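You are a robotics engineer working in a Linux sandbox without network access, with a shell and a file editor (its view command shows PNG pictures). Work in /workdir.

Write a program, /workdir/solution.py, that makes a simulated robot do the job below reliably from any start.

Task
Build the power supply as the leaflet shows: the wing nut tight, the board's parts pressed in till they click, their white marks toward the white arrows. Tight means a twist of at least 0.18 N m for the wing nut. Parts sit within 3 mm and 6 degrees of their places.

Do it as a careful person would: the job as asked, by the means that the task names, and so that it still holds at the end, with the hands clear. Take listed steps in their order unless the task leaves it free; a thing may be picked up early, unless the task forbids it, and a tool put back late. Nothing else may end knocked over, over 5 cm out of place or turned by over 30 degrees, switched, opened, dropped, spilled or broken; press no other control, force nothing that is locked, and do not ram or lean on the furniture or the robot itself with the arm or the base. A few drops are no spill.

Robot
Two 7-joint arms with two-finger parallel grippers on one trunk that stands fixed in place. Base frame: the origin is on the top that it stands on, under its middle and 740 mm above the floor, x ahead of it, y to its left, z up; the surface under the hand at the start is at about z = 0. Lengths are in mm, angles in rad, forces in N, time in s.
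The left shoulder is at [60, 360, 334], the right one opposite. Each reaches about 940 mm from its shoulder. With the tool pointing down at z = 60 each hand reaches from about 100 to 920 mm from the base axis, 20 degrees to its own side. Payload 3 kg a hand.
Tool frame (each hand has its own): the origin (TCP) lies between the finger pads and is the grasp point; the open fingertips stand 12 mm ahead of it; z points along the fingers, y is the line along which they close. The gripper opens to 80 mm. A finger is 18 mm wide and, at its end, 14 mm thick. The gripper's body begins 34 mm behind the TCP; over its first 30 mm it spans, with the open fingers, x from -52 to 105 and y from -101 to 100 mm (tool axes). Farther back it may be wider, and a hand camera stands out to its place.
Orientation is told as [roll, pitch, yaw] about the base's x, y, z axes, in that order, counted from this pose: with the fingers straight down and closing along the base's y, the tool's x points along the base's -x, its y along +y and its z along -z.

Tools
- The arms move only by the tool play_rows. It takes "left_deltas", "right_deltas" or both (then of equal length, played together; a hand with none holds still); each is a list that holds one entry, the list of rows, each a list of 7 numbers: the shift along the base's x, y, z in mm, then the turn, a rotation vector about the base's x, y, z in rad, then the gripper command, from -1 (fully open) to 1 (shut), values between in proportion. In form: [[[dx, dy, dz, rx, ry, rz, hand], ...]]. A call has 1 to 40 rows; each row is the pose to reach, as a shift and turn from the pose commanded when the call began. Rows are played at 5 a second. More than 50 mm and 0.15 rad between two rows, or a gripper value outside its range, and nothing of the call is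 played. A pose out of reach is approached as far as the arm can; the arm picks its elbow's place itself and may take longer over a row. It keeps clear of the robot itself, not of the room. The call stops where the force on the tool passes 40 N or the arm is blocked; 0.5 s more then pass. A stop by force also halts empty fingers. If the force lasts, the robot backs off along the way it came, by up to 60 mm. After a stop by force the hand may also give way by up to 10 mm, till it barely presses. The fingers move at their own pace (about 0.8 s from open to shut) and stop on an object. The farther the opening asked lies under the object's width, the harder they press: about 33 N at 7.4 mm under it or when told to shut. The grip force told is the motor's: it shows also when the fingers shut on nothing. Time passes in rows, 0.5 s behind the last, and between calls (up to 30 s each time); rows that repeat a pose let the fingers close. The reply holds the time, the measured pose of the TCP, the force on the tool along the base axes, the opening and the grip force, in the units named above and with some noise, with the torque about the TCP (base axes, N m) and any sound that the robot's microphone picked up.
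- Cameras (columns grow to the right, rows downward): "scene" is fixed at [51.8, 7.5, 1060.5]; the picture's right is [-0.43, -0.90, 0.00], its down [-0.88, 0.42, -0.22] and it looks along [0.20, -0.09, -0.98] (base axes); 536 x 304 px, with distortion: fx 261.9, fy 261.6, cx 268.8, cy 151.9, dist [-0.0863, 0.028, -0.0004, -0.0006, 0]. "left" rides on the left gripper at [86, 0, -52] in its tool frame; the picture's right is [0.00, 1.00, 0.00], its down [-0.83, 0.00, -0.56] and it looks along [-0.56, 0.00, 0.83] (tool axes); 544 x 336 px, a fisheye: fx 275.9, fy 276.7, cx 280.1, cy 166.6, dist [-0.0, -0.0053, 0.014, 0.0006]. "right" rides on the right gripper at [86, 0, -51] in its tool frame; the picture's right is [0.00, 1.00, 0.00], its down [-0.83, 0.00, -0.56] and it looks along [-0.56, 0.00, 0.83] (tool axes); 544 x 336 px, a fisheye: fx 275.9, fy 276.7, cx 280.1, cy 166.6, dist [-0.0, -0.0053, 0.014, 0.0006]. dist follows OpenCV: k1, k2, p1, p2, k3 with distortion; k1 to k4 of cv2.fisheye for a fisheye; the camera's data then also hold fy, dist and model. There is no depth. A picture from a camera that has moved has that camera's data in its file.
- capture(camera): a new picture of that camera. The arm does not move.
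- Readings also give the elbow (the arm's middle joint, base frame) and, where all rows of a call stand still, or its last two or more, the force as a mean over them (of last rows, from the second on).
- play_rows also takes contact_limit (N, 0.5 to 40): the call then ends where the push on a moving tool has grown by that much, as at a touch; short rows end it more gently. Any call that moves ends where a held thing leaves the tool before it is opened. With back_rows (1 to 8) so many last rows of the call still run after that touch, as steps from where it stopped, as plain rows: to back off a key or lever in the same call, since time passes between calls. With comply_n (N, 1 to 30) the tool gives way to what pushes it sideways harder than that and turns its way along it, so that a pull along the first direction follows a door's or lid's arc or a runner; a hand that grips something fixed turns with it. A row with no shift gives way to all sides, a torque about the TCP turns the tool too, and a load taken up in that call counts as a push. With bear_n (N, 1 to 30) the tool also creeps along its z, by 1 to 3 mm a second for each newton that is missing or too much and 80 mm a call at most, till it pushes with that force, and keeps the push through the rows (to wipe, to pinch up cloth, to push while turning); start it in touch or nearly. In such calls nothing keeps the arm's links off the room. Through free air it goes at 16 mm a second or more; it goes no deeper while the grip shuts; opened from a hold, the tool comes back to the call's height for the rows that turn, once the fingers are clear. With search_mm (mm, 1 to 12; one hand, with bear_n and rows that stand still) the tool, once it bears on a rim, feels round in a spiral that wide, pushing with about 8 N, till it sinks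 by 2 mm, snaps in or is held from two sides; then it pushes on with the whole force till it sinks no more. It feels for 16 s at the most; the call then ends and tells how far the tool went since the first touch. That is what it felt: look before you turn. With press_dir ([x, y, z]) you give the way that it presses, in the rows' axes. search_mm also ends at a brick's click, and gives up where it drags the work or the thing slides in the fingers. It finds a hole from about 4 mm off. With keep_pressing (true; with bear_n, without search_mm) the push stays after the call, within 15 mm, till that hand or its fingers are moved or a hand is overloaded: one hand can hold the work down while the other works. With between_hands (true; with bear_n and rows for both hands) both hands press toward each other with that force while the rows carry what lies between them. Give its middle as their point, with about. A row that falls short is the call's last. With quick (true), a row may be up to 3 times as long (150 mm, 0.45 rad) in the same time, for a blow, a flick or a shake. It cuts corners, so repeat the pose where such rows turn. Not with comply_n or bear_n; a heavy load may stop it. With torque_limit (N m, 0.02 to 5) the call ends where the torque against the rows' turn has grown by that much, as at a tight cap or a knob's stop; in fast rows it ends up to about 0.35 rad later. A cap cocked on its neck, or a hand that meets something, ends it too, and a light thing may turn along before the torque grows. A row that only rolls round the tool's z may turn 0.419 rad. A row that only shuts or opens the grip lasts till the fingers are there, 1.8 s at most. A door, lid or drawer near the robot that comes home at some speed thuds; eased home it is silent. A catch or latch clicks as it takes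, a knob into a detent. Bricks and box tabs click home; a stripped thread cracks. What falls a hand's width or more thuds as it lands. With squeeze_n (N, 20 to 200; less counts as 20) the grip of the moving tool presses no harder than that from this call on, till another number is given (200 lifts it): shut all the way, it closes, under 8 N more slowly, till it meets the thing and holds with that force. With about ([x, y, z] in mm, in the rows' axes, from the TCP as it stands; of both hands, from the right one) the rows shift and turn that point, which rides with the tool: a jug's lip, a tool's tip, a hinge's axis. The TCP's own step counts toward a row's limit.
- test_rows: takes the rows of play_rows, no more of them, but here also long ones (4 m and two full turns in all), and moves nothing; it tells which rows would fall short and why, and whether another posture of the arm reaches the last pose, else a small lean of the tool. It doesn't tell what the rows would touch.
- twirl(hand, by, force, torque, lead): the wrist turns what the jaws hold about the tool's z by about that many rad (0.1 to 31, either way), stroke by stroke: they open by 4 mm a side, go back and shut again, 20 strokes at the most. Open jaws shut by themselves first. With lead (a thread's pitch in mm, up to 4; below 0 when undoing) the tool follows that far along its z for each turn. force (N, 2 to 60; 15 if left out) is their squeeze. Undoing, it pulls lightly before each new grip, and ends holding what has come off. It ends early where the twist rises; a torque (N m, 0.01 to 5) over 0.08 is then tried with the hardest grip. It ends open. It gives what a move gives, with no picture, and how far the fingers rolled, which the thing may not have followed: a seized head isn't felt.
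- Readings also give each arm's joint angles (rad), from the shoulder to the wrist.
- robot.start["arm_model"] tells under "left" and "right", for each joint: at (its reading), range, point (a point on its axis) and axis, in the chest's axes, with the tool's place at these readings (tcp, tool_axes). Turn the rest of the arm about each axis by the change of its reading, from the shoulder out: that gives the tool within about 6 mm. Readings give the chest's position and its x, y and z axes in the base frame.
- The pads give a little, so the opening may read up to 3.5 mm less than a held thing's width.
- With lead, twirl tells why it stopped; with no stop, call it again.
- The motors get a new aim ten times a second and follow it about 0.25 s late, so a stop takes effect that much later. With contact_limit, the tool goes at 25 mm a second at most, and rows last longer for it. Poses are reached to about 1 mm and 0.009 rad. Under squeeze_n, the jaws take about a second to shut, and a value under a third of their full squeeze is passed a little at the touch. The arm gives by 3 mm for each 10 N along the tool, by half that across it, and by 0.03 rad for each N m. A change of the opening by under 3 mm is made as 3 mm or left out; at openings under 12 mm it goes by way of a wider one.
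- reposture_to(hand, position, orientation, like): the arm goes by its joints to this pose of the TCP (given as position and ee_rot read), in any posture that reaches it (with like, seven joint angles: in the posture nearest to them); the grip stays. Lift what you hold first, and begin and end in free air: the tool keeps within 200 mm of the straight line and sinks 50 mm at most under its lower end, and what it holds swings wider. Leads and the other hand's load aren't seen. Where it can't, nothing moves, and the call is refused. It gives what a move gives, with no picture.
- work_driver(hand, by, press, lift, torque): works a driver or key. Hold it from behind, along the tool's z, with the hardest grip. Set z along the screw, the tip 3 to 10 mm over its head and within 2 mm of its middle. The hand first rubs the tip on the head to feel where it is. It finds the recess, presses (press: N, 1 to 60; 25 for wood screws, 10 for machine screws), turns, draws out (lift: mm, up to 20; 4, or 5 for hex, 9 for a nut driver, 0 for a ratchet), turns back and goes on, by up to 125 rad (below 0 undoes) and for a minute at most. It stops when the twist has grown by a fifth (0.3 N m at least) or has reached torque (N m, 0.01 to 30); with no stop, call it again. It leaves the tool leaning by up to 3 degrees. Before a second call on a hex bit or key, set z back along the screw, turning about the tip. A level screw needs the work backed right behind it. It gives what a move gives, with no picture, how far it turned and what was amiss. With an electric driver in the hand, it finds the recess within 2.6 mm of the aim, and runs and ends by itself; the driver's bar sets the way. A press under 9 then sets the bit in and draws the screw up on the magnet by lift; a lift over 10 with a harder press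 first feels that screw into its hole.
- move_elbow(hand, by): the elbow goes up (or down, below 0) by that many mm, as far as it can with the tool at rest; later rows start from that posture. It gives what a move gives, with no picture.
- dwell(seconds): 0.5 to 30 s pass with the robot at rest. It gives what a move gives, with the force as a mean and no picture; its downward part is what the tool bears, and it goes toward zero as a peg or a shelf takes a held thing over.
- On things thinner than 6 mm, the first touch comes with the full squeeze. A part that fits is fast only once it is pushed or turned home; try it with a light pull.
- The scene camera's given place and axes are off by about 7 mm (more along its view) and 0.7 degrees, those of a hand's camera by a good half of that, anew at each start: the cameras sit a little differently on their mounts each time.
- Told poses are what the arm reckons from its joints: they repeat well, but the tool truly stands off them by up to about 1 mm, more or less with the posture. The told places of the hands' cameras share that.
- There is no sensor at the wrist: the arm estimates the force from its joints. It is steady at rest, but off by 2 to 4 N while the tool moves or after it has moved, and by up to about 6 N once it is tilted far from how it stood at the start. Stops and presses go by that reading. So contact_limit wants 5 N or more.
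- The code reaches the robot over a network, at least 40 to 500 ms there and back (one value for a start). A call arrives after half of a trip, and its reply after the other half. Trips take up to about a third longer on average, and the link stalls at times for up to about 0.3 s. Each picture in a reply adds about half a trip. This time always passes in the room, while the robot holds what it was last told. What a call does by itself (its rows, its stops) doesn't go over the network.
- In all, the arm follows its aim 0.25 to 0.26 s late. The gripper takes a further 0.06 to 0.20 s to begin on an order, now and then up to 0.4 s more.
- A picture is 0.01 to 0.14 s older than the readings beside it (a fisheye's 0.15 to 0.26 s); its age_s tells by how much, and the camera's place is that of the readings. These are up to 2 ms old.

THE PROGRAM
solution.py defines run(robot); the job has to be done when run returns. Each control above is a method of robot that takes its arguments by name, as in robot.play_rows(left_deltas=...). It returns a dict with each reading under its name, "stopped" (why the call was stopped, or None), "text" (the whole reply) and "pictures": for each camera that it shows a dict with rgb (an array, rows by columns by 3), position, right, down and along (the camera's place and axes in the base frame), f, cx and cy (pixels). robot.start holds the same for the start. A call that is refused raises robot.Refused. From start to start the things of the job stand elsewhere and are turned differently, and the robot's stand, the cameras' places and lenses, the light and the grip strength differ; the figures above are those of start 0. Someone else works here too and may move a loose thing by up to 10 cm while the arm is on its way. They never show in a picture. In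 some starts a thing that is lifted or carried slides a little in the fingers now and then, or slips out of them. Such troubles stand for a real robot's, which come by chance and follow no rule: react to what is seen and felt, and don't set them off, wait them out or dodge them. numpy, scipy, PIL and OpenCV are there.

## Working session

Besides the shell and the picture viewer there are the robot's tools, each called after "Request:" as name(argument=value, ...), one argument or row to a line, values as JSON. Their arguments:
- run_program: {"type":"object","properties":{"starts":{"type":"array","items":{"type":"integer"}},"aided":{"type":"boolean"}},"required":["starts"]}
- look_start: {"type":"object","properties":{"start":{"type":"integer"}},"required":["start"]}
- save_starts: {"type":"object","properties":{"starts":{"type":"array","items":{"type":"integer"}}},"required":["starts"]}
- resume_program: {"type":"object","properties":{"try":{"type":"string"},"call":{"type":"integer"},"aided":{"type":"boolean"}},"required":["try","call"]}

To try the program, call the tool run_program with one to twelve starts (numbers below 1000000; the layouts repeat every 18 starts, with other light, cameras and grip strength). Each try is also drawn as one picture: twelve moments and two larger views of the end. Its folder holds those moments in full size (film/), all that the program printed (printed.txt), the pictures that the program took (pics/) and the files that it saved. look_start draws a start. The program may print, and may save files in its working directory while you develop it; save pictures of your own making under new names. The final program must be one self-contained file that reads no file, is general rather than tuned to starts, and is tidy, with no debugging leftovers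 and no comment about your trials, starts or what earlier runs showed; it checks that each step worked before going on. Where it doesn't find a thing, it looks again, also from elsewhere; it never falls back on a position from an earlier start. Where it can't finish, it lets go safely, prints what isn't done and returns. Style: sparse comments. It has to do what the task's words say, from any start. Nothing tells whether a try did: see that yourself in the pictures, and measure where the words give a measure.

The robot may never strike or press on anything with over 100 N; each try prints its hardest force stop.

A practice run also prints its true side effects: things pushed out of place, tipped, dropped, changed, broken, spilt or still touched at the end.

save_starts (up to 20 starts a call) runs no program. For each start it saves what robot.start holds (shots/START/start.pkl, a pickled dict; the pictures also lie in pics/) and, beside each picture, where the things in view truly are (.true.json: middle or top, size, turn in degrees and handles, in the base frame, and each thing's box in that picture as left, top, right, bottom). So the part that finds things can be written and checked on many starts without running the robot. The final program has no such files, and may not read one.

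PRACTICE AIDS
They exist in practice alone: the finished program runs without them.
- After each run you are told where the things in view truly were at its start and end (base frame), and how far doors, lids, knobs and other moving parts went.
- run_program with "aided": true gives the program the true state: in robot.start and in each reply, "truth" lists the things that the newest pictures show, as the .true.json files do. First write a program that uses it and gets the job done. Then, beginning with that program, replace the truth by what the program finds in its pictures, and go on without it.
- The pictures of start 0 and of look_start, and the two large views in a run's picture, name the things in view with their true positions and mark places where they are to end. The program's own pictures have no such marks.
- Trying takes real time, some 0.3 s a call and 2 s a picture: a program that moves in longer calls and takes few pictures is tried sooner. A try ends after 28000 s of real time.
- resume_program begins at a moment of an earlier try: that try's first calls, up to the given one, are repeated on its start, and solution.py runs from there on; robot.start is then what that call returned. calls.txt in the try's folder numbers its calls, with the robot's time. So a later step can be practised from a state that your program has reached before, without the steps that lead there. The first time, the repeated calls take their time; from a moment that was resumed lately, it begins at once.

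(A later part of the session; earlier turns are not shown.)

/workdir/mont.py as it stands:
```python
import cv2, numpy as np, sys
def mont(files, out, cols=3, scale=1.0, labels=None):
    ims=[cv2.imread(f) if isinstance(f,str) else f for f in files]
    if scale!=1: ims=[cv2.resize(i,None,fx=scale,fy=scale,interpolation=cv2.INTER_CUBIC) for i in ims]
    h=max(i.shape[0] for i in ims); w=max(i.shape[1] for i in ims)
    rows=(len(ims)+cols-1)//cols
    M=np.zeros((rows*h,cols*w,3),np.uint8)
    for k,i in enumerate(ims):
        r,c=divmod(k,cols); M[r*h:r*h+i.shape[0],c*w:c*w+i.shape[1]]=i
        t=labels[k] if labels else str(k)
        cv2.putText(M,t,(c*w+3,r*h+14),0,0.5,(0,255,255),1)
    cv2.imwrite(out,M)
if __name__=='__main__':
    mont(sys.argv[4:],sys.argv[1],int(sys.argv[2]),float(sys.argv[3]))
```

```bash
cd /workdir && ls -la . src runs && wc -l src/*.py exp.py devlib.py
```

```text
.:
total 116
drwxr-xr-x  8 agent agent  4096 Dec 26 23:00 .
drwxr-xr-x 22 root  root   4096 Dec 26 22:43 ..
-rw-r--r--  1 agent agent   481 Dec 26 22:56 ba.py
-rw-r--r--  1 agent agent  1281 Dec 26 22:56 cam0.py
-rw-r--r--  1 agent agent  1552 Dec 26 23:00 chk.py
-rw-r--r--  1 agent agent  2282 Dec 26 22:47 dev.py
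-rw-r--r--  1 agent agent  3273 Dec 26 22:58 devlib.py
-rw-r--r--  1 agent agent  3004 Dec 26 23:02 exp.py
-rw-r--r--  1 agent agent  1035 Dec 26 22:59 fb2.py
-rw-r--r--  1 agent agent  2994 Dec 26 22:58 fitboard.py
-rw-r--r--  1 agent agent  1022 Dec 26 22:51 kin0.py
-rw-r--r--  1 agent agent  2766 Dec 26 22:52 kin1.py
-rw-r--r--  1 agent agent   719 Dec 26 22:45 mont.py
drwxr-xr-x  2 agent agent  4096 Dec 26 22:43 pics
drwxr-xr-x  9 agent agent  4096 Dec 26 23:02 runs
drwxr-xr-x 20 agent agent  4096 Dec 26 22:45 shots
-rw-r--r--  1 agent agent 36051 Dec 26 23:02 solution.py
drwxr-xr-x  2 agent agent  4096 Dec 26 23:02 src
drwxr-xr-x  3 agent agent  4096 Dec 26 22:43 start0
drwxr-xr-x  2 agent agent  4096 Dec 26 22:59 tmp

runs:
total 36
drwxr-xr-x 9 agent agent 4096 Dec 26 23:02 .
drwxr-xr-x 8 agent agent 4096 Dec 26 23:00 ..
drwxr-xr-x 3 agent agent 4096 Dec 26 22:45 002_start1
drwxr-xr-x 4 agent agent 4096 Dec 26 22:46 003_start0
drwxr-xr-x 4 agent agent 4096 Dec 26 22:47 004_start0
drwxr-xr-x 4 agent agent 4096 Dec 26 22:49 005_start0
drwxr-xr-x 4 agent agent 4096 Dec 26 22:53 006_start0
drwxr-xr-x 4 agent agent 4096 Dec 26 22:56 007_start3
drwxr-xr-x 4 agent agent 4096 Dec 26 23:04 008_start8

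src:
total 56
drwxr-xr-x 2 agent agent  4096 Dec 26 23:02 .
drwxr-xr-x 8 agent agent  4096 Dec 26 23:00 ..
-rw-r--r-- 1 agent agent  1488 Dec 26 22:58 10_base.py
-rw-r--r-- 1 agent agent   494 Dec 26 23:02 15_debug.py
-rw-r--r-- 1 agent agent  5201 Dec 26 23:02 20_shape.py
-rw-r--r-- 1 agent agent   604 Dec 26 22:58 25_models.py
-rw-r--r-- 1 agent agent  7735 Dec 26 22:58 30_view.py
-rw-r--r-- 1 agent agent  6278 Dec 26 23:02 50_arm.py
-rw-r--r-- 1 agent agent 11247 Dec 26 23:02 55_motion.py
   62 src/10_base.py
   10 src/15_debug.py
  101 src/20_shape.py
   14 src/25_models.py
  143 src/30_view.py
  117 src/50_arm.py
  215 src/55_motion.py
   56 exp.py
   49 devlib.py
  767 total
```

```bash
cd /workdir && cat src/10_base.py src/15_debug.py src/20_shape.py src/25_models.py src/30_view.py
```

```text
"""Builds the power supply with two arms, guided by the hand cameras. Lengths are in mm."""
import cv2
import numpy as np
from scipy import ndimage
from scipy.spatial.transform import Rotation

HANDS = ("left", "right")
UP = np.array([0.0, 0.0, 1.0])


class Trouble(Exception):
    """A step did not work."""


# ---------------------------------------------------------------- poses (4 x 4 matrices)

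def pose(position=(0, 0, 0), axes=np.eye(3)):
    result = np.eye(4)
    result[:3, :3], result[:3, 3] = axes, position
    return result


def shift(x=0.0, y=0.0, z=0.0):
    return pose((x, y, z))


def turn(axes, degrees):
    return pose(axes=Rotation.from_euler(axes, degrees, degrees=True).as_matrix())


def twist(six):
    return pose(six[:3], Rotation.from_rotvec(six[3:6]).as_matrix())


def inverse(frame):
    return pose(-frame[:3, :3].T @ frame[:3, 3], frame[:3, :3].T)


def carry(frame, points):
    return np.asarray(points) @ frame[:3, :3].T + frame[:3, 3]


def unit(vectors):
    return vectors / (np.linalg.norm(vectors, axis=-1, keepdims=True) + 1e-12)


def gap(first, second):
    """Distance in mm and angle in degrees between two poses."""
    step = inverse(first) @ second
    return np.linalg.norm(step[:3, 3]), np.degrees(Rotation.from_matrix(step[:3, :3]).magnitude())


def heading(vector):
    return np.degrees(np.arctan2(vector[1], vector[0]))


def lean(frame):
    return np.degrees(np.arccos(np.clip(frame[2, 2], -1, 1)))


DOWN = turn("y", 180)

import pickle, time
np.set_printoptions(precision=2, suppress=True, linewidth=170)
LOG = []
TAG = [""]
def debug(*a):
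    print("  .", *[round(float(x), 2) if isinstance(x, (float, np.floating)) else x for x in a], flush=True)
def record(view, picture, cell):
    LOG.append(dict(tag=TAG[0], pic=picture, hand=view.hand, tool=view.tool, mount=view.mount, opening=view.opening, truth=cell.reply.get("truth"), time=cell.reply["time"]))
def save_log():
    pickle.dump(LOG, open("log.pkl", "wb"))

# ---------------------------------------------------------------- shapes

PAINTS = {
    "mat": (90, 120, 150), "pcb": (25, 115, 45), "trace": (55, 165, 85), "white": (230, 228, 220),
    "black": (42, 42, 45), "hole": (12, 12, 12), "steel": (140, 135, 130), "brass": (190, 145, 45),
    "green": (60, 165, 75), "orange": (225, 120, 35), "blue": (30, 55, 160), "red": (135, 25, 30),
    "copper": (170, 70, 20), "yellow": (185, 150, 30), "grey": (150, 150, 152), "hand": (128, 128, 128),
    "other": (128, 128, 128),
}
PAINT = {name: index for index, name in enumerate(PAINTS)}
COLOURS = np.array(list(PAINTS.values()), float)
SHADE_UNKNOWN = np.isin(np.arange(len(PAINTS)), [PAINT["steel"], PAINT["other"], PAINT["hand"]])


def circle(x, y, radius, corners=24):
    angles = (np.arange(corners) + 0.5) * 2 * np.pi / corners
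    radius = radius * (1 + (np.pi / corners) ** 2 / 3)
    return np.c_[x + radius * np.cos(angles), y + radius * np.sin(angles)]


def rectangle(x, y, dx, dy):
    return np.array([[-1, -1], [1, -1], [1, 1], [-1, 1]]) * (dx / 2, dy / 2) + (x, y)


class Shape:
    """Painted convex prisms. Their edges are kept as short pieces, with the faces that meet there."""

    def __init__(self, piece=4.0):
        self.piece = piece
        self.planes, self.starts, self.paints = np.zeros((0, 4)), [], []
        self.ends, self.faces, self.smooth = np.zeros((0, 2, 3)), np.zeros((0, 2, 3)), np.zeros(0, bool)
        self.corners = np.zeros((0, 3))

    def prism(self, outline, low, high, paint, frame=np.eye(4)):
        outline = np.asarray(outline, float)
        after = np.roll(outline, -1, 0)
        if np.sum(outline[:, 0] * after[:, 1] - outline[:, 1] * after[:, 0]) < 0:
            return self.prism(outline[::-1], low, high, paint, frame)
        count, axis = len(outline), frame[:3, 2]
        bottom, top = (carry(frame, np.c_[outline, np.full(count, z)]) for z in (low, high))
        sides = unit(np.cross(np.roll(top, -1, 0) - top, axis))
        normals = np.vstack([sides, axis, -axis])
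        reach = np.sum(normals * np.vstack([top, top[0], bottom[0]]), 1)
        self.starts.append(len(self.planes))
        self.paints.append(PAINT[paint])
        self.planes = np.vstack([self.planes, np.c_[normals, reach]])
        self.corners = np.vstack([self.corners, bottom, top])
        edges = [(top[i - 1], top[i], sides[i - 1], axis, False) for i in range(count)]
        if high - low > 0.5:
            edges += [(bottom[i - 1], bottom[i], sides[i - 1], -axis, False) for i in range(count)]
            edges += [(bottom[i], top[i], sides[i - 1], sides[i], count > 10) for i in range(count)]
        ends, faces, smooth = [], [], []
        for first, last, face, other_face, rounded in edges:
            stops = np.linspace(first, last, 2 + int(np.linalg.norm(last - first) / self.piece - 0.37))
            ends += list(zip(stops[:-1], stops[1:]))
            faces += [(face, other_face)] * (len(stops) - 1)
            smooth += [rounded] * (len(stops) - 1)
        self.ends, self.faces = np.vstack([self.ends, ends]), np.vstack([self.faces, faces])
        self.smooth = np.r_[self.smooth, smooth]
        return self

    def box(self, x, y, dx, dy, low, high, paint, frame=np.eye(4)):
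        return self.prism(rectangle(x, y, dx, dy), low, high, paint, frame)

    def rod(self, x, y, diameter, low, high, paint, frame=np.eye(4)):
        return self.prism(circle(x, y, diameter / 2, 24 if diameter > 9 else 12), low, high, paint, frame)

    def mark(self, outline, level, paint, frame=np.eye(4)):
        return self.prism(outline, level - 0.05, level + 0.05, paint, frame)

    def distance(self, place, points):
        """How far the points are from the shape at that place, at least."""
        heights = carry(inverse(place), points) @ self.planes[:, :3].T - self.planes[:, 3]
        return np.maximum.reduceat(heights, self.starts, -1).min(-1)

    def cast(self, place, rays):
        """Depth, paint and normal where rays from the origin meet the shape at that place."""
        normals = self.planes[:, :3] @ place[:3, :3].T
        slope = (rays @ normals.T).astype(np.float32)
        slope[slope == 0] = 1e-9
        depth = (self.planes[:, 3] + normals @ place[:3, 3]).astype(np.float32) / slope
        entering = np.where(slope < 0, depth, -np.inf)
        near = np.maximum.reduceat(entering, self.starts, 1)
        far = np.minimum.reduceat(np.where(slope > 0, depth, np.inf), self.starts, 1)
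        near[(near > far) | (near < 0)] = np.inf
        first = near.min(1)
        face = np.argmax(entering == first[:, None], 1)
        return first, np.array(self.paints)[near.argmin(1)], normals[face]


def cast(things, rays, background="other"):
    depth, paint = np.full(len(rays), np.inf), np.full(len(rays), PAINT[background])
    normal, owner = np.zeros((len(rays), 3)), np.full(len(rays), -1)
    for index, (shape, place) in enumerate(things):
        hit, hit_paint, hit_normal = shape.cast(place, rays)
        nearer = hit < depth
        depth[nearer], paint[nearer], normal[nearer] = hit[nearer], hit_paint[nearer], hit_normal[nearer]
        owner[nearer] = index
    return depth, paint, normal, owner


SIDE = turn("yz", (90, 0)) @ turn("z", 90)      # outlines in (y, z), drawn out along x
FRONT = turn("x", 90)                           # outlines in (x, z), drawn out along -y

FINGER = (Shape()
          .box(0, 4.5, 18, 9, -6, 12, "hand").box(0, 11.5, 18, 5, -6, 12, "hand")
          .prism([(5, -6), (14, -5), (27, -24), (15, -24)], -10, 10, "hand", SIDE)
          .box(0, 21, 21, 12, -36, -24, "hand"))
PALM = Shape().box(0, 0, 44, 204, -100, -34, "hand")


def hand_shapes(opening):
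    half = shift(y=opening / 2)
    return [(FINGER, half), (FINGER, turn("z", 180) @ half), (PALM, np.eye(4))]

# ---------------------------------------------------------------- pictures and fitting

class View:
    """A hand camera's picture. `tool` is the hand's pose, `mount` the camera's pose on the hand."""

    def __init__(self, picture, hand, tool, mount, opening):
        self.rgb = picture["rgb"].astype(np.float32)
        self.focal = np.array([picture["f"], picture["fy"]])
        self.centre = np.array([picture["cx"], picture["cy"]])
        self.bend = np.r_[np.asarray(picture["dist"])[::-1], 1.0]
        self.hand, self.tool, self.mount, self.opening = hand, tool, mount, opening
        self.hiding = []

    @property
    def camera(self):
        return self.tool @ self.mount

    def project(self, points):
        across = np.hypot(points[..., 0], points[..., 1]) + 1e-9
        angle = np.minimum(np.arctan2(across, points[..., 2]), 1.5)
        scale = angle * np.polyval(self.bend, angle ** 2) / across
        return points[..., :2] * scale[..., None] * self.focal + self.centre

    def rays(self, pixels):
        flat = (pixels - self.centre) / self.focal
        bent = angle = np.linalg.norm(flat, axis=-1) + 1e-9
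        for _ in range(6):
            angle = bent / np.polyval(self.bend, angle ** 2)
        return np.concatenate([flat * (np.sin(angle) / bent)[..., None], np.cos(angle)[..., None]], -1)

    def pixels(self, points):
        return self.project(carry(inverse(self.camera), points))

    def inside(self, pixels, border=3):
        size = np.array(self.rgb.shape[1::-1])
        within = np.all((pixels > border) & (pixels < size - 1 - border), -1)
        return within & (np.linalg.norm(pixels - self.centre, axis=-1) < 1.05 * self.focal[0])

    def obstacles(self):
        """The own hand and other known things in the way, in the camera's frame."""
        from_tool, from_base = inverse(self.mount), inverse(self.camera)
        own = [(shape, from_tool @ place) for shape, place in hand_shapes(self.opening)]
        return own + [(shape, from_base @ place) for shape, place in self.hiding]


def sample(image, pixels):
    flat = pixels.reshape(len(pixels), -1, 2).astype(np.float32)
    values = cv2.remap(image, flat[..., 0], flat[..., 1], cv2.INTER_CUBIC, borderMode=cv2.BORDER_REPLICATE)
    return values.reshape(pixels.shape[:-1] + image.shape[2:])


class Edges:
    """The edge pieces of a shape that a view should show, with the contrast found across each."""

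    STEP = 0.5

    def __init__(self, view, shape, place, reach, background):
        ends = carry(place, shape.ends)
        middle = ends.mean(1)
        facing = np.einsum("nfk,nk->nf", shape.faces @ place[:3, :3].T, unit(middle)) < 0
        pixels = view.project(ends)
        along = pixels[:, 1] - pixels[:, 0]
        length = np.linalg.norm(along, axis=1)
        shown = np.where(shape.smooth, facing[:, 0] != facing[:, 1], facing.any(1))
        index = np.flatnonzero(shown & (length > 1) & view.inside(view.project(middle), reach + 2))
        spot, across = view.project(middle[index]), unit(along[index]) @ [[0, 1], [-1, 0]]
        probes = view.rays(spot + np.array([0, -0.9, 0.9])[:, None, None] * across).reshape(-1, 3)
        found = cast([(shape, place)] + view.obstacles(), probes, background)
        depth, paint, normal, owner = (a.reshape((3, len(index)) + a.shape[1:]) for a in found)
        distance = np.linalg.norm(middle[index], axis=1)
        hidden = (depth[0] < distance - 0.7) | ((owner > 0) & (depth < distance)).any(0)
        same = paint[1] == paint[2]
        crease = np.sum(normal[1] * normal[2], 1) < 0.85
        keep = ~hidden & (~same | crease) & (owner[1:] == 0).any(0)
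        self.view, self.index = view, index[keep]
        self.points = shape.ends[self.index].mean(1)
        self.spot, self.across, self.outline = spot[keep], across[keep], ~same[keep]
        self.weight = np.minimum(length[self.index] / 6, 1) * np.where(self.outline, 1, 0.5)
        self.offsets = np.arange(-reach, reach + 0.1, self.STEP)
        self.contrast = np.zeros((0, len(self.offsets)))
        if len(self.index):
            self.measure(along[self.index], paint[1, keep], paint[2, keep])

    def measure(self, along, before, after):
        steps = np.r_[self.offsets[0] - np.array([2, 1]) * self.STEP, self.offsets,
                      self.offsets[-1] + np.array([1, 2]) * self.STEP]
        grid = (self.spot[:, None, None] + self.across[:, None, None] * steps[:, None, None]
                + along[:, None, None] * np.linspace(-0.4, 0.4, 5)[:, None])
        profile = sample(self.view.rgb, grid).mean(2)
        slope = (profile[:, 4:] - profile[:, :-4] + profile[:, 3:-1] - profile[:, 1:-3]) / (6 * self.STEP)
        expected = COLOURS[after] - COLOURS[before]
        signed = (np.linalg.norm(expected, axis=1) > 85) & ~SHADE_UNKNOWN[before] & ~SHADE_UNKNOWN[after]
        size = np.linalg.norm(slope, axis=2)
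        matching = np.maximum(np.einsum("nsk,nk->ns", slope, unit(expected)), 0.25 * size)
        self.contrast = np.where(signed[:, None], matching, size)
        self.clear = self.contrast / (self.contrast + 2.5 + 0.05 * profile[:, 2:-2].mean(2))

    def expected(self, place):
        return np.sum((self.view.project(carry(place, self.points)) - self.spot) * self.across, 1)

    def nearest(self, expected, width):
        """Offset and trust of the best peak of contrast near each expected offset."""
        left, middle, right = self.contrast[:, :-2], self.contrast[:, 1:-1], self.contrast[:, 2:]
        peaks = self.offsets[1:-1] + self.STEP * np.clip(
            0.5 * (right - left) / np.maximum(2 * middle - left - right, 1e-6), -1, 1)
        merit = self.clear[:, 1:-1] ** 2 * ((middle >= left) & (middle > right))
        merit = merit * np.exp(-0.5 * ((peaks - expected[:, None]) / width) ** 2)
        rows, best = np.arange(len(peaks)), merit.argmax(1)
        return peaks[rows, best], merit[rows, best]


def fit_edges(views, shape, locate, spread, reaches=(6, 3, 2), background="mat"):
    """Finds the numbers for which locate(numbers, view), the shape's pose in each camera, suits the pictures.

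    The numbers start at zero and are expected within `spread`. Also gives the share of edges that were found.
    """
    spread = np.asarray(spread, float)
    numbers, share = np.zeros(len(spread)), 0.0
    for reach in reaches:
        sets = [Edges(view, shape, locate(numbers, view), reach + 1, background) for view in views]
        sets = [edges for edges in sets if len(edges.index)]
        if not sets:
            return numbers, 0.0

        def offsets(values):
            return [edges.expected(locate(values, edges.view)) for edges in sets]

        origin, base = numbers.copy(), np.concatenate(offsets(numbers))
        slopes = np.array([np.concatenate(offsets(numbers + step * 1e-3)) - base
                           for step in np.diag(spread)]).T * 1e3
        cuts = np.cumsum([len(edges.index) for edges in sets])[:-1]
        weight = np.concatenate([edges.weight for edges in sets])
        for width in np.geomspace(0.7 * reach, max(0.25 * reach, 0.6), 6):
            now = base + slopes @ ((numbers - origin) / spread)
            found, trust = np.hstack([edges.nearest(at, width) for edges, at in zip(sets, np.split(now, cuts))])
            weighted = slopes.T * (trust * weight / (0.7 * width) ** 2)
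            numbers = numbers + spread * np.linalg.solve(weighted @ slopes + np.eye(len(spread)),
                                                         weighted @ (found - now) - numbers / spread)
        outline = weight * np.concatenate([edges.outline for edges in sets])
        share = np.sum(np.minimum(trust / 0.3, 1) * outline) / (np.sum(outline) + 3)
    return numbers, share
```

```bash
cd /workdir && cat src/50_arm.py src/55_motion.py exp.py
```

```text
# ---------------------------------------------------------------- arms

def grid(xs, ys, zs):
    return np.stack(np.meshgrid(xs, ys, zs), -1).reshape(-1, 3)


def hand_balls(opening):
    """Balls (x, y, z, radius) in the tool's frame that enclose the hand and wrist."""
    balls = [(0, y, z, 27) for y in np.linspace(-84, 84, 7) for z in (-51, -82)]
    balls += [(-36, 0, -60, 29), (50, 0, -70, 18), (88, 0, -51, 21), (0, 0, -130, 62)]
    balls += [(0, side * (opening / 2 + y), z, r) for side in (-1, 1) for y, z, r in ((7, 3, 15), (17, -20, 18))]
    return np.array(balls, float)


def hand_points(opening):
    """Points on the hand's lower surfaces, in the tool's frame."""
    half = opening / 2
    finger = np.vstack([grid([-9, 0, 9], [0, 7, 14], [12, 6, 0, -6]), grid([-10, 0, 10], [10, 21], [-15]),
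                        grid([-10.5, 0, 10.5], [14, 27], [-24, -32])]) + (0, half, 0)
    body = np.vstack([grid([-15, 0, 15], np.linspace(-100, 100, 21), [-34]),
                      grid([-22, 22], np.linspace(-102, 102, 11), [-46, -70, -98]),
                      grid([-52, -40], [-16, 0, 16], [-42, -60, -79])])
    camera = carry(shift(88, 0, -51) @ turn("y", -34), grid([-13, 0, 13], [-13, 0, 13], [-13, 0, 13]))
    return np.vstack([finger, finger * (1, -1, 1), body, camera])


def segment_distance(points, first, last):
    run = last - first
    share = np.clip(np.sum((points - first) * run, -1) / np.sum(run * run, -1), 0, 1)
    return np.linalg.norm(points - first - share[..., None] * run, axis=-1)


class Arm:
    """One arm's kinematics and its present state."""

    def __init__(self, hand, start):
        model, chest = start["arm_model"][hand], np.array(start["chest position"])
        self.hand = hand
        self.pivots, self.axes = np.array(model["point"]) + chest, unit(np.array(model["axis"]))
        self.rest, (self.low, self.high) = np.array(model["at"]), np.array(model["range"]).T
        self.rest_tool = pose(model["tcp"] + chest, Rotation.from_matrix(np.transpose(model["tool_axes"])).as_matrix())
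        self.crosses = np.array([np.cross(np.eye(3), axis) for axis in self.axes])
        self.shoulder = self.pivots[0]
        self.side = np.sign(self.shoulder[1])
        self.read(start)
        self.aim, self.asked, self.squeeze = self.tool, self.opening, None
        self.mount = TOLD_MOUNT
        self.load = None

    def read(self, reply):
        angles = Rotation.from_euler("xyz", reply[self.hand + "_ee_rot"])
        self.tool = pose(reply[self.hand + "_position"], angles.as_matrix()) @ DOWN
        self.joints = np.array(reply[self.hand + "_joint angles"])
        self.opening = reply[self.hand + "_width"]
        self.force = np.array(reply[self.hand + "_wrist_force"])
        self.moment = np.array(reply[self.hand + "_moment"])

    def forward(self, joints):
        """Tool positions and axes, and the joints' pivots and axes, for rows of joint angles."""
        joints = np.atleast_2d(joints)
        spin, offset = np.tile(np.eye(3), (len(joints), 1, 1)), np.zeros((len(joints), 3))
        pivots, axes = np.zeros((2, len(joints), 7, 3))
        for j, cross in enumerate(self.crosses):
            pivots[:, j], axes[:, j] = spin @ self.pivots[j] + offset, spin @ self.axes[j]
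            angle = (joints[:, j] - self.rest[j])[:, None, None]
            spin = spin @ (np.eye(3) + np.sin(angle) * cross + (1 - np.cos(angle)) * (cross @ cross))
            offset = pivots[:, j] - spin @ self.pivots[j]
        return spin @ self.rest_tool[:3, 3] + offset, spin @ self.rest_tool[:3, :3], pivots, axes

    def tool_at(self, joints):
        position, spin = self.forward(joints)[:2]
        return pose(position[0], spin[0])

    def solve(self, target, seeds, steps=40):
        """Joint angles near the seeds that reach the target, which of them do, and how nimble they are."""
        joints = np.atleast_2d(seeds).copy()
        for _ in range(steps):
            position, spin, pivots, axes = self.forward(joints)
            turning = Rotation.from_matrix(target[:3, :3] @ spin.transpose(0, 2, 1)).as_rotvec()
            error = np.c_[(target[:3, 3] - position) / 400, turning]
            rates = np.concatenate([np.cross(axes, position[:, None] - pivots) / 400, axes], 2)
            square = rates.transpose(0, 2, 1) @ rates
            if np.abs(error).max() < 2e-4:
                break
            step = (rates @ np.linalg.solve(square + 1e-3 * np.eye(6), error[..., None]))[..., 0]
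            step *= np.minimum(1, 0.5 / (np.abs(step).max(1, keepdims=True) + 1e-9))
            joints = np.clip(joints + step, self.low + 0.07, self.high - 0.07)
        return joints, np.linalg.norm(error, axis=1) < 2e-3, np.sqrt(np.abs(np.linalg.eigvalsh(square)[:, 0]))

    def balls(self, joints):
        """Centres and radii of balls round the links (the first LINK_BALLS), the hand and its load."""
        position, spin, pivots, axes = self.forward(joints)
        shoulder, upper, elbow, wrist = (pivots[:, j] for j in (1, 2, 3, 4))
        forearm = axes[:, 4] * np.sign(np.sum(axes[:, 4] * (wrist - elbow), 1))[:, None]
        back = -spin[:, :, 2]
        links = [(shoulder + (upper - shoulder) * share, 66) for share in (0.3, 0.6, 0.9)]
        links += [(elbow + axes[:, 3] * side, 66) for side in (-45, 45)]
        links += [(wrist - forearm * length, 64) for length in (330, 255)]
        links += [(wrist - forearm * length + axes[:, 5] * side * out, 54) for side in (-1, 1)
                  for length, out in ((175, 25), (90, 55), (0, 70))]
        links += [(wrist, 58), (position + back * 175, 55), (position + back * 225, 55)]
        carried = hand_balls(self.opening)
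        if self.load is not None:
            carried = np.vstack([carried, self.load.ball()])
        centres = np.concatenate([np.stack([centre for centre, _ in links], 1),
                                  position[:, None] + carried[:, :3] @ spin.transpose(0, 2, 1)], 1)
        return centres, np.r_[[radius for _, radius in links], carried[:, 3]], pivots


LINK_BALLS, FOREARM_BALLS, WRIST_BALLS = 16, 7, 9


def camera_pose(picture):
    axes = np.c_[picture["right"], picture["down"], picture["along"]]
    return pose(picture["position"], Rotation.from_matrix(axes).as_matrix())


# ---------------------------------------------------------------- moving

MAST = np.array([[10, 0, 70], [-150, 0, 800]], float)
MAST_FOOT = Shape(1e3).box(-10, 0, 165, 60, 0, 100, "other").rod(0, 0, 100, 0, 60, "other")
ARM_FOOT = Shape(1e3).rod(0, 0, 150, 0, 150, "other").box(-85, 0, 140, 190, 0, 25, "other").box(
    -70, 0, 140, 130, 0, 130, "other")


class Motion:
    """Moves the arms without touching the room, the things on the bench or each other."""

    def __init__(self, robot):
        self.robot = robot
        self.arms = [Arm(hand, robot.start) for hand in HANDS]
        self.random = np.random.default_rng(0)
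        self.reply = robot.start

    def bulk(self):
        """Rough shapes and places of all that stands in the room."""
        raise NotImplementedError

    def other(self, arm):
        return self.arms[1 - self.arms.index(arm)]

    def call(self, control, **arguments):
        self.reply = getattr(self.robot, control)(**arguments)
        for arm in self.arms:
            arm.read(self.reply)
        return self.reply

    def fixed_distance(self, points):
        room = [points[..., 2], segment_distance(points, *MAST) - 30, MAST_FOOT.distance(np.eye(4), points)]
        for arm in self.arms:
            room.append(ARM_FOOT.distance(shift(*arm.shoulder[:2]), points))
        return np.min(room, 0)

    def clearance(self, arm, joints, with_hand=True, partner=None):
        """The room that the arm has in each posture. `partner` is a posture for the other arm, met hand to hand."""
        centres, radii, pivots = arm.balls(joints)
        if not with_hand:
            centres, radii = centres[:, :LINK_BALLS], radii[:LINK_BALLS]
        room = self.fixed_distance(centres)
        for shape, place in self.bulk():
            room = np.minimum(room, shape.distance(place, centres))
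        mate = self.other(arm)
        mate_centres, mate_radii, _ = mate.balls(mate.joints if partner is None else partner)
        apart = np.linalg.norm(centres[:, :, None] - mate_centres[0], axis=-1) - mate_radii
        if partner is not None:
            apart[:, LINK_BALLS:, LINK_BALLS:] = np.inf
        room = np.minimum(room, apart.min(-1))
        for column, first in ((mate.shoulder, 0), (arm.shoulder, FOREARM_BALLS)):
            far = centres[:, first:]
            trunk = np.minimum(segment_distance(far, column * (1, 1, 0), column) - 68,
                               np.linalg.norm(far - column, axis=-1) - 100)
            room[:, first:] = np.minimum(room[:, first:], trunk)
        upper = segment_distance(centres[:, LINK_BALLS - 3:], pivots[:, 1:2], pivots[:, 2:3]) - 62
        room[:, LINK_BALLS - 3:] = np.minimum(room[:, LINK_BALLS - 3:], upper)
        return (room - radii).min(1)

    def postures(self, arm, stations, partner=None, last_with_hand=False):
        """Postures at the first station from which the tool can glide through the others: (cost, joints), best first."""
        seeds = self.random.uniform(arm.low, arm.high, (130, 7))
        seeds[:60, [1, 3, 5]] = self.random.normal((0, 2.2, 1), 0.4, (60, 3))
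        seeds[:60, [0, 2, 4]] *= 0.4
        seeds[0] = arm.joints
        first, good, nimble = arm.solve(stations[0], seeds)
        first, nimble = first[good], nimble[good]
        if not len(first):
            return []
        joints, slack = first, np.minimum(first - arm.low, arm.high - first)
        room = self.clearance(arm, first, partner=partner)
        for before, station in zip(stations, stations[1:]):
            distance, angle = gap(before, station)
            for step in blend(before, station, int(max(distance / 50, angle / 25)) + 1):
                moved, good, now_nimble = arm.solve(step, joints, 12)
                good &= np.abs(moved - joints).max(1) < 0.7
                joints, nimble = moved, np.minimum(nimble, now_nimble)
                slack = np.minimum(slack, np.minimum(joints - arm.low, arm.high - joints))
                room = np.minimum(room, np.where(good, self.clearance(arm, joints, last_with_hand, partner), -1))
        cost = (12 * np.sum(np.maximum(0.45 - slack, 0) ** 2, 1) + 60 * np.maximum(0.2 - nimble, 0) ** 2
                + (np.maximum(40 - room, 0) / 30) ** 2 + 0.04 * np.sum((first - arm.joints) ** 2, 1)
                + 0.12 * np.sum(first[:, [2, 4]] ** 2, 1) + 0.05 * first[:, 0] ** 2)
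        order = [k for k in np.argsort(cost) if room[k] > 3 and slack[k].min() > 0.1 and nimble[k] > 0.04]
        return [(cost[k], first[k]) for k in order]

    def route(self, arm, goal, partner=None):
        """Joint angles to pass on a clear way to the goal, or None."""
        ends = np.array([arm.joints, goal])
        tight = self.clearance(arm, ends, partner=partner)

        def free(first, last):
            line = np.linspace(first, last, int(np.abs(last - first).max() / 0.03) + 2)
            away = np.abs(line[:, None] - ends).max(2)
            needed = np.minimum(25, (np.minimum(tight, 25) - 2 + 40 * np.maximum(away - 0.1, 0)).min(1))
            return all(np.all(self.clearance(arm, line[k::4], partner=partner) > needed[k::4])
                       for k in (0, 2, 1, 3) if k < len(line))

        if free(*ends):
            return [goal]
        trees = [[(ends[0], None)], [(ends[1], None)]]
        for attempt in range(1200):
            grown, target = trees[attempt % 2], trees[1 - attempt % 2]
            wish = np.clip(self.random.normal(ends[0] + self.random.random() * (ends[1] - ends[0]),
                                              0.3 + attempt / 400), arm.low + 0.1, arm.high - 0.1)
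            near = min(grown, key=lambda node: np.sum((node[0] - wish) ** 2))
            node = (near[0] + (wish - near[0]) * min(1, 0.7 / np.abs(wish - near[0]).max()), near)
            if not free(near[0], node[0]):
                continue
            grown.append(node)
            across = min(target, key=lambda other: np.sum((other[0] - node[0]) ** 2))
            if free(node[0], across[0]):
                head, tail = (node, across) if attempt % 2 == 0 else (across, node)
                way = lineage(head)[::-1] + lineage(tail)
                short = [0]
                while short[-1] < len(way) - 1:
                    here = short[-1]
                    short.append(next(k for k in range(len(way) - 1, here, -1)
                                      if k == here + 1 or free(way[here], way[k])))
                return [way[k] for k in short[1:]]
        return None

    def travel(self, arm, goal, target=None, partner=None):
        """Goes to a posture through free air; False if there is no way."""
        for _ in range(4):
            way = self.route(arm, goal, partner)
            if way is None:
                return False
            stops = np.vstack([np.linspace(first, last, int(np.abs((last - first) * SWING).max()) + 2)[1:]
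                               for first, last in zip([arm.joints] + way, way)])
            if all(self.reposture(arm, joints, target if k == len(stops) - 1 else None)
                   for k, joints in enumerate(stops)):
                return True
        return False

    def reposture(self, arm, joints, target=None, splits=2):
        target = arm.tool_at(joints) if target is None else target
        angles = Rotation.from_matrix((target @ DOWN)[:3, :3]).as_euler("xyz")
        try:
            self.call("reposture_to", hand=arm.hand, position=target[:3, 3].tolist(),
                      orientation=angles.tolist(), like=joints.tolist())
        except self.robot.Refused as refusal:
            debug("refused", refusal, arm.joints, joints)
            return (splits > 0 and self.reposture(arm, (arm.joints + joints) / 2, None, splits - 1)
                    and self.reposture(arm, joints, target, splits - 1))
        arrived = gap(arm.tool, target)[0] < 4 and not self.reply["stopped"]
        if not arrived or np.abs(arm.joints - joints).max() > 0.2: debug("reposture off", self.reply["stopped"], gap(arm.tool, target), arm.joints - joints)
        arm.aim = target if arrived else arm.tool
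        return arrived

    def reach(self, arm, stations, options=None, partner=None):
        """Brings the tool to the first station, in a posture that suits the others; False if it cannot."""
        options = self.postures(arm, stations, partner) if options is None else options
        tried = []
        for _, joints in options:
            if len(tried) < 3 and all(np.abs(joints - old).max() > 0.8 for old in tried):
                if self.travel(arm, joints, stations[0], partner):
                    return True
                tried.append(joints)
        return False

    def play(self, arm, targets, opening=None, **options):
        """Plays one row for each pose. Gives why the call was stopped, or None."""
        if opening is not None:
            arm.asked = opening
        grip = float(np.clip(1 - arm.asked / 40, -1, 1))
        rows = [[*(target[:3, 3] - arm.aim[:3, 3]).tolist(),
                 *Rotation.from_matrix(target[:3, :3] @ arm.aim[:3, :3].T).as_rotvec().tolist(), grip]
                for target in targets]
        self.call("play_rows", **{arm.hand + "_deltas": [rows]}, **options)
        distance, angle = gap(arm.tool, targets[-1])
        astray = self.reply["stopped"] or "bear_n" in options or distance > 6 or angle > 2
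        if astray and not options: debug("astray", self.reply["stopped"], distance, angle, arm.joints)
        arm.aim = arm.tool if astray else targets[-1]
        return self.reply["stopped"]

    def glide(self, arm, target, step=30, opening=None, **options):
        """Moves the tool in a straight line, by `step` in each row."""
        distance, angle = gap(arm.aim, target)
        count = min(int(max(distance / step, angle / 7)) + 1, 38)
        return self.play(arm, blend(arm.aim, target, count) + [target], opening, **options)

    def jaws(self, arm, opening, squeeze=None):
        options = {} if squeeze is None else {"squeeze_n": squeeze}
        self.play(arm, [arm.aim] * 3, opening, **options)

    def look(self, arm):
        picture = self.robot.capture(camera=arm.hand)["pictures"][arm.hand]
        camera = camera_pose(picture)
        tool = pose(arm.tool[:3, 3], camera[:3, :3] @ TOLD_MOUNT[:3, :3].T)
        view = View(picture, arm.hand, tool, arm.mount, arm.opening)
        record(view, picture, self)
        return view


SWING = np.array([1.1, 1.1, 1.1, 1.1, 0.8, 0.8, 0.3])
TOLD_MOUNT = shift(86.5, 0, -51.7) @ turn("y", -34.2) @ turn("z", 90)


def blend(first, last, count):
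    turning = Rotation.from_matrix(last[:3, :3] @ first[:3, :3].T).as_rotvec()
    return [pose(first[:3, 3] + (last[:3, 3] - first[:3, 3]) * share,
                 Rotation.from_rotvec(turning * share).as_matrix() @ first[:3, :3])
            for share in np.arange(1, count + 1) / count]


def lineage(node):
    return [] if node is None else [node[0]] + lineage(node[1])


def viewpoint(arm, spot, yaw, tilt, distance):
    """The tool's pose at which the camera looks at the spot, `tilt` degrees off the vertical."""
    camera = turn("z", yaw) @ turn("y", 34.2 - tilt) @ DOWN @ pose(axes=TOLD_MOUNT[:3, :3])
    return shift(*spot) @ camera @ shift(z=-distance) @ inverse(TOLD_MOUNT)

def truths(reply):
    T={}
    for t in reply['truth']: T.setdefault(t['name'].split()[-1],[]).append(t)
    return T
LEAF=Shape(1e3).prism([(-100,0),(100,0),(45,268),(33,268)],-213,213,'white',FRONT)
class Exp(Motion):
    def __init__(s,robot):
        super().__init__(robot); s.things=[(Shape(1e3).box(700,0,600,3000,0,275,'other'),np.eye(4)),(Shape(1e3).box(300,0,600,1300,0,65,'other'),np.eye(4))]
    def bulk(s): return s.things
    def known(s,T):
        s.things=[]
        for n,ts in T.items():
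            for t in ts:
                F=shift(*t['centre'][:2])@turn('z',t['yaw']+90); z=t['foot_top_z'][1]
                if n=='leaflet': s.things.append((LEAF,F))
                elif n in('chassis','holder'): s.things.append((Shape(1e3).box(0,0,t['size'][1],t['size'][0],0,z,'other'),F))
                else: s.things.append((Shape(1e3).box(0,0,max(t['size']),max(t['size']),0,z,'other'),F))
        c=T['chassis'][0]['centre']; s.things.append((Shape(1e3).box(c[0]+500,0,200,3000,0,2000,'other'),np.eye(4)))
    def park(s,arm):
        s.reach(arm,[shift(330,arm.side*520,340)@DOWN])
def run(robot):
    t0=time.time(); c=Exp(robot); T=truths(robot.start)
    try:
        for arm in c.arms:
            c.glide(arm,shift(z=max(0,350-arm.tool[2,3]))@arm.aim)
        c.park(c.arms[1])
        for arm,spots in zip(c.arms,([(400,30),(230,60),(230,330),(480,330)],[(480,-470),(230,-470),(230,-170),(420,-200)])):
            for x,y in spots:
                TAG[0]='survey'
                ok=c.reach(arm,[viewpoint(arm,(x,y,0),0,0,420)])
                if ok: c.look(arm)
                else: debug('no survey',x,y)
                for n,ts in truths(c.reply).items():
                    if len(ts)>=len(T.get(n,[])): T[n]=ts
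            c.park(arm)
        debug('survey',time.time()-t0,c.reply['time'],len(T))
        c.known(T); ch=np.array(T['chassis'][0]['centre'])*[1,1,0]
        for arm in c.arms:
            TAG[0]='calib'
            for dy,yaw,tilt,dist in((-40,0,34,175),(-40,85,25,175),(-40,0,0,200),(-40,-85,25,175),(-40,-170*arm.side,25,185)):
                if c.reach(arm,[viewpoint(arm,ch+(0,dy,16),yaw,tilt,dist)]): c.look(arm)
                else: debug('no calib',arm.hand,yaw)
            c.park(arm)
        debug('calib',time.time()-t0,c.reply['time'])
        for n in 'seat transformer disc nut capacitor card sink fuse relay knob plug'.split():
            for t in T[n]:
                TAG[0]=n; p=np.array(t['centre']); k=0
                for arm in (c.arms if p[1]>0 else c.arms[::-1]):
                    for yaw,tilt in((0,34),(-100,30),(100,30),(0,5),(180,30),(50,20),(-50,20)):
                        V=viewpoint(arm,p,yaw,tilt,165); o=c.postures(arm,[V])
                        if o and o[0][0]<3.5 and k<3 and c.reach(arm,[V],o): c.look(arm); k+=1
                    if k: break
                    c.park(arm)
                c.park(arm); debug(n,arm.hand,k)
        debug('end',time.time()-t0,c.reply['time'])
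    finally: save_log()
```

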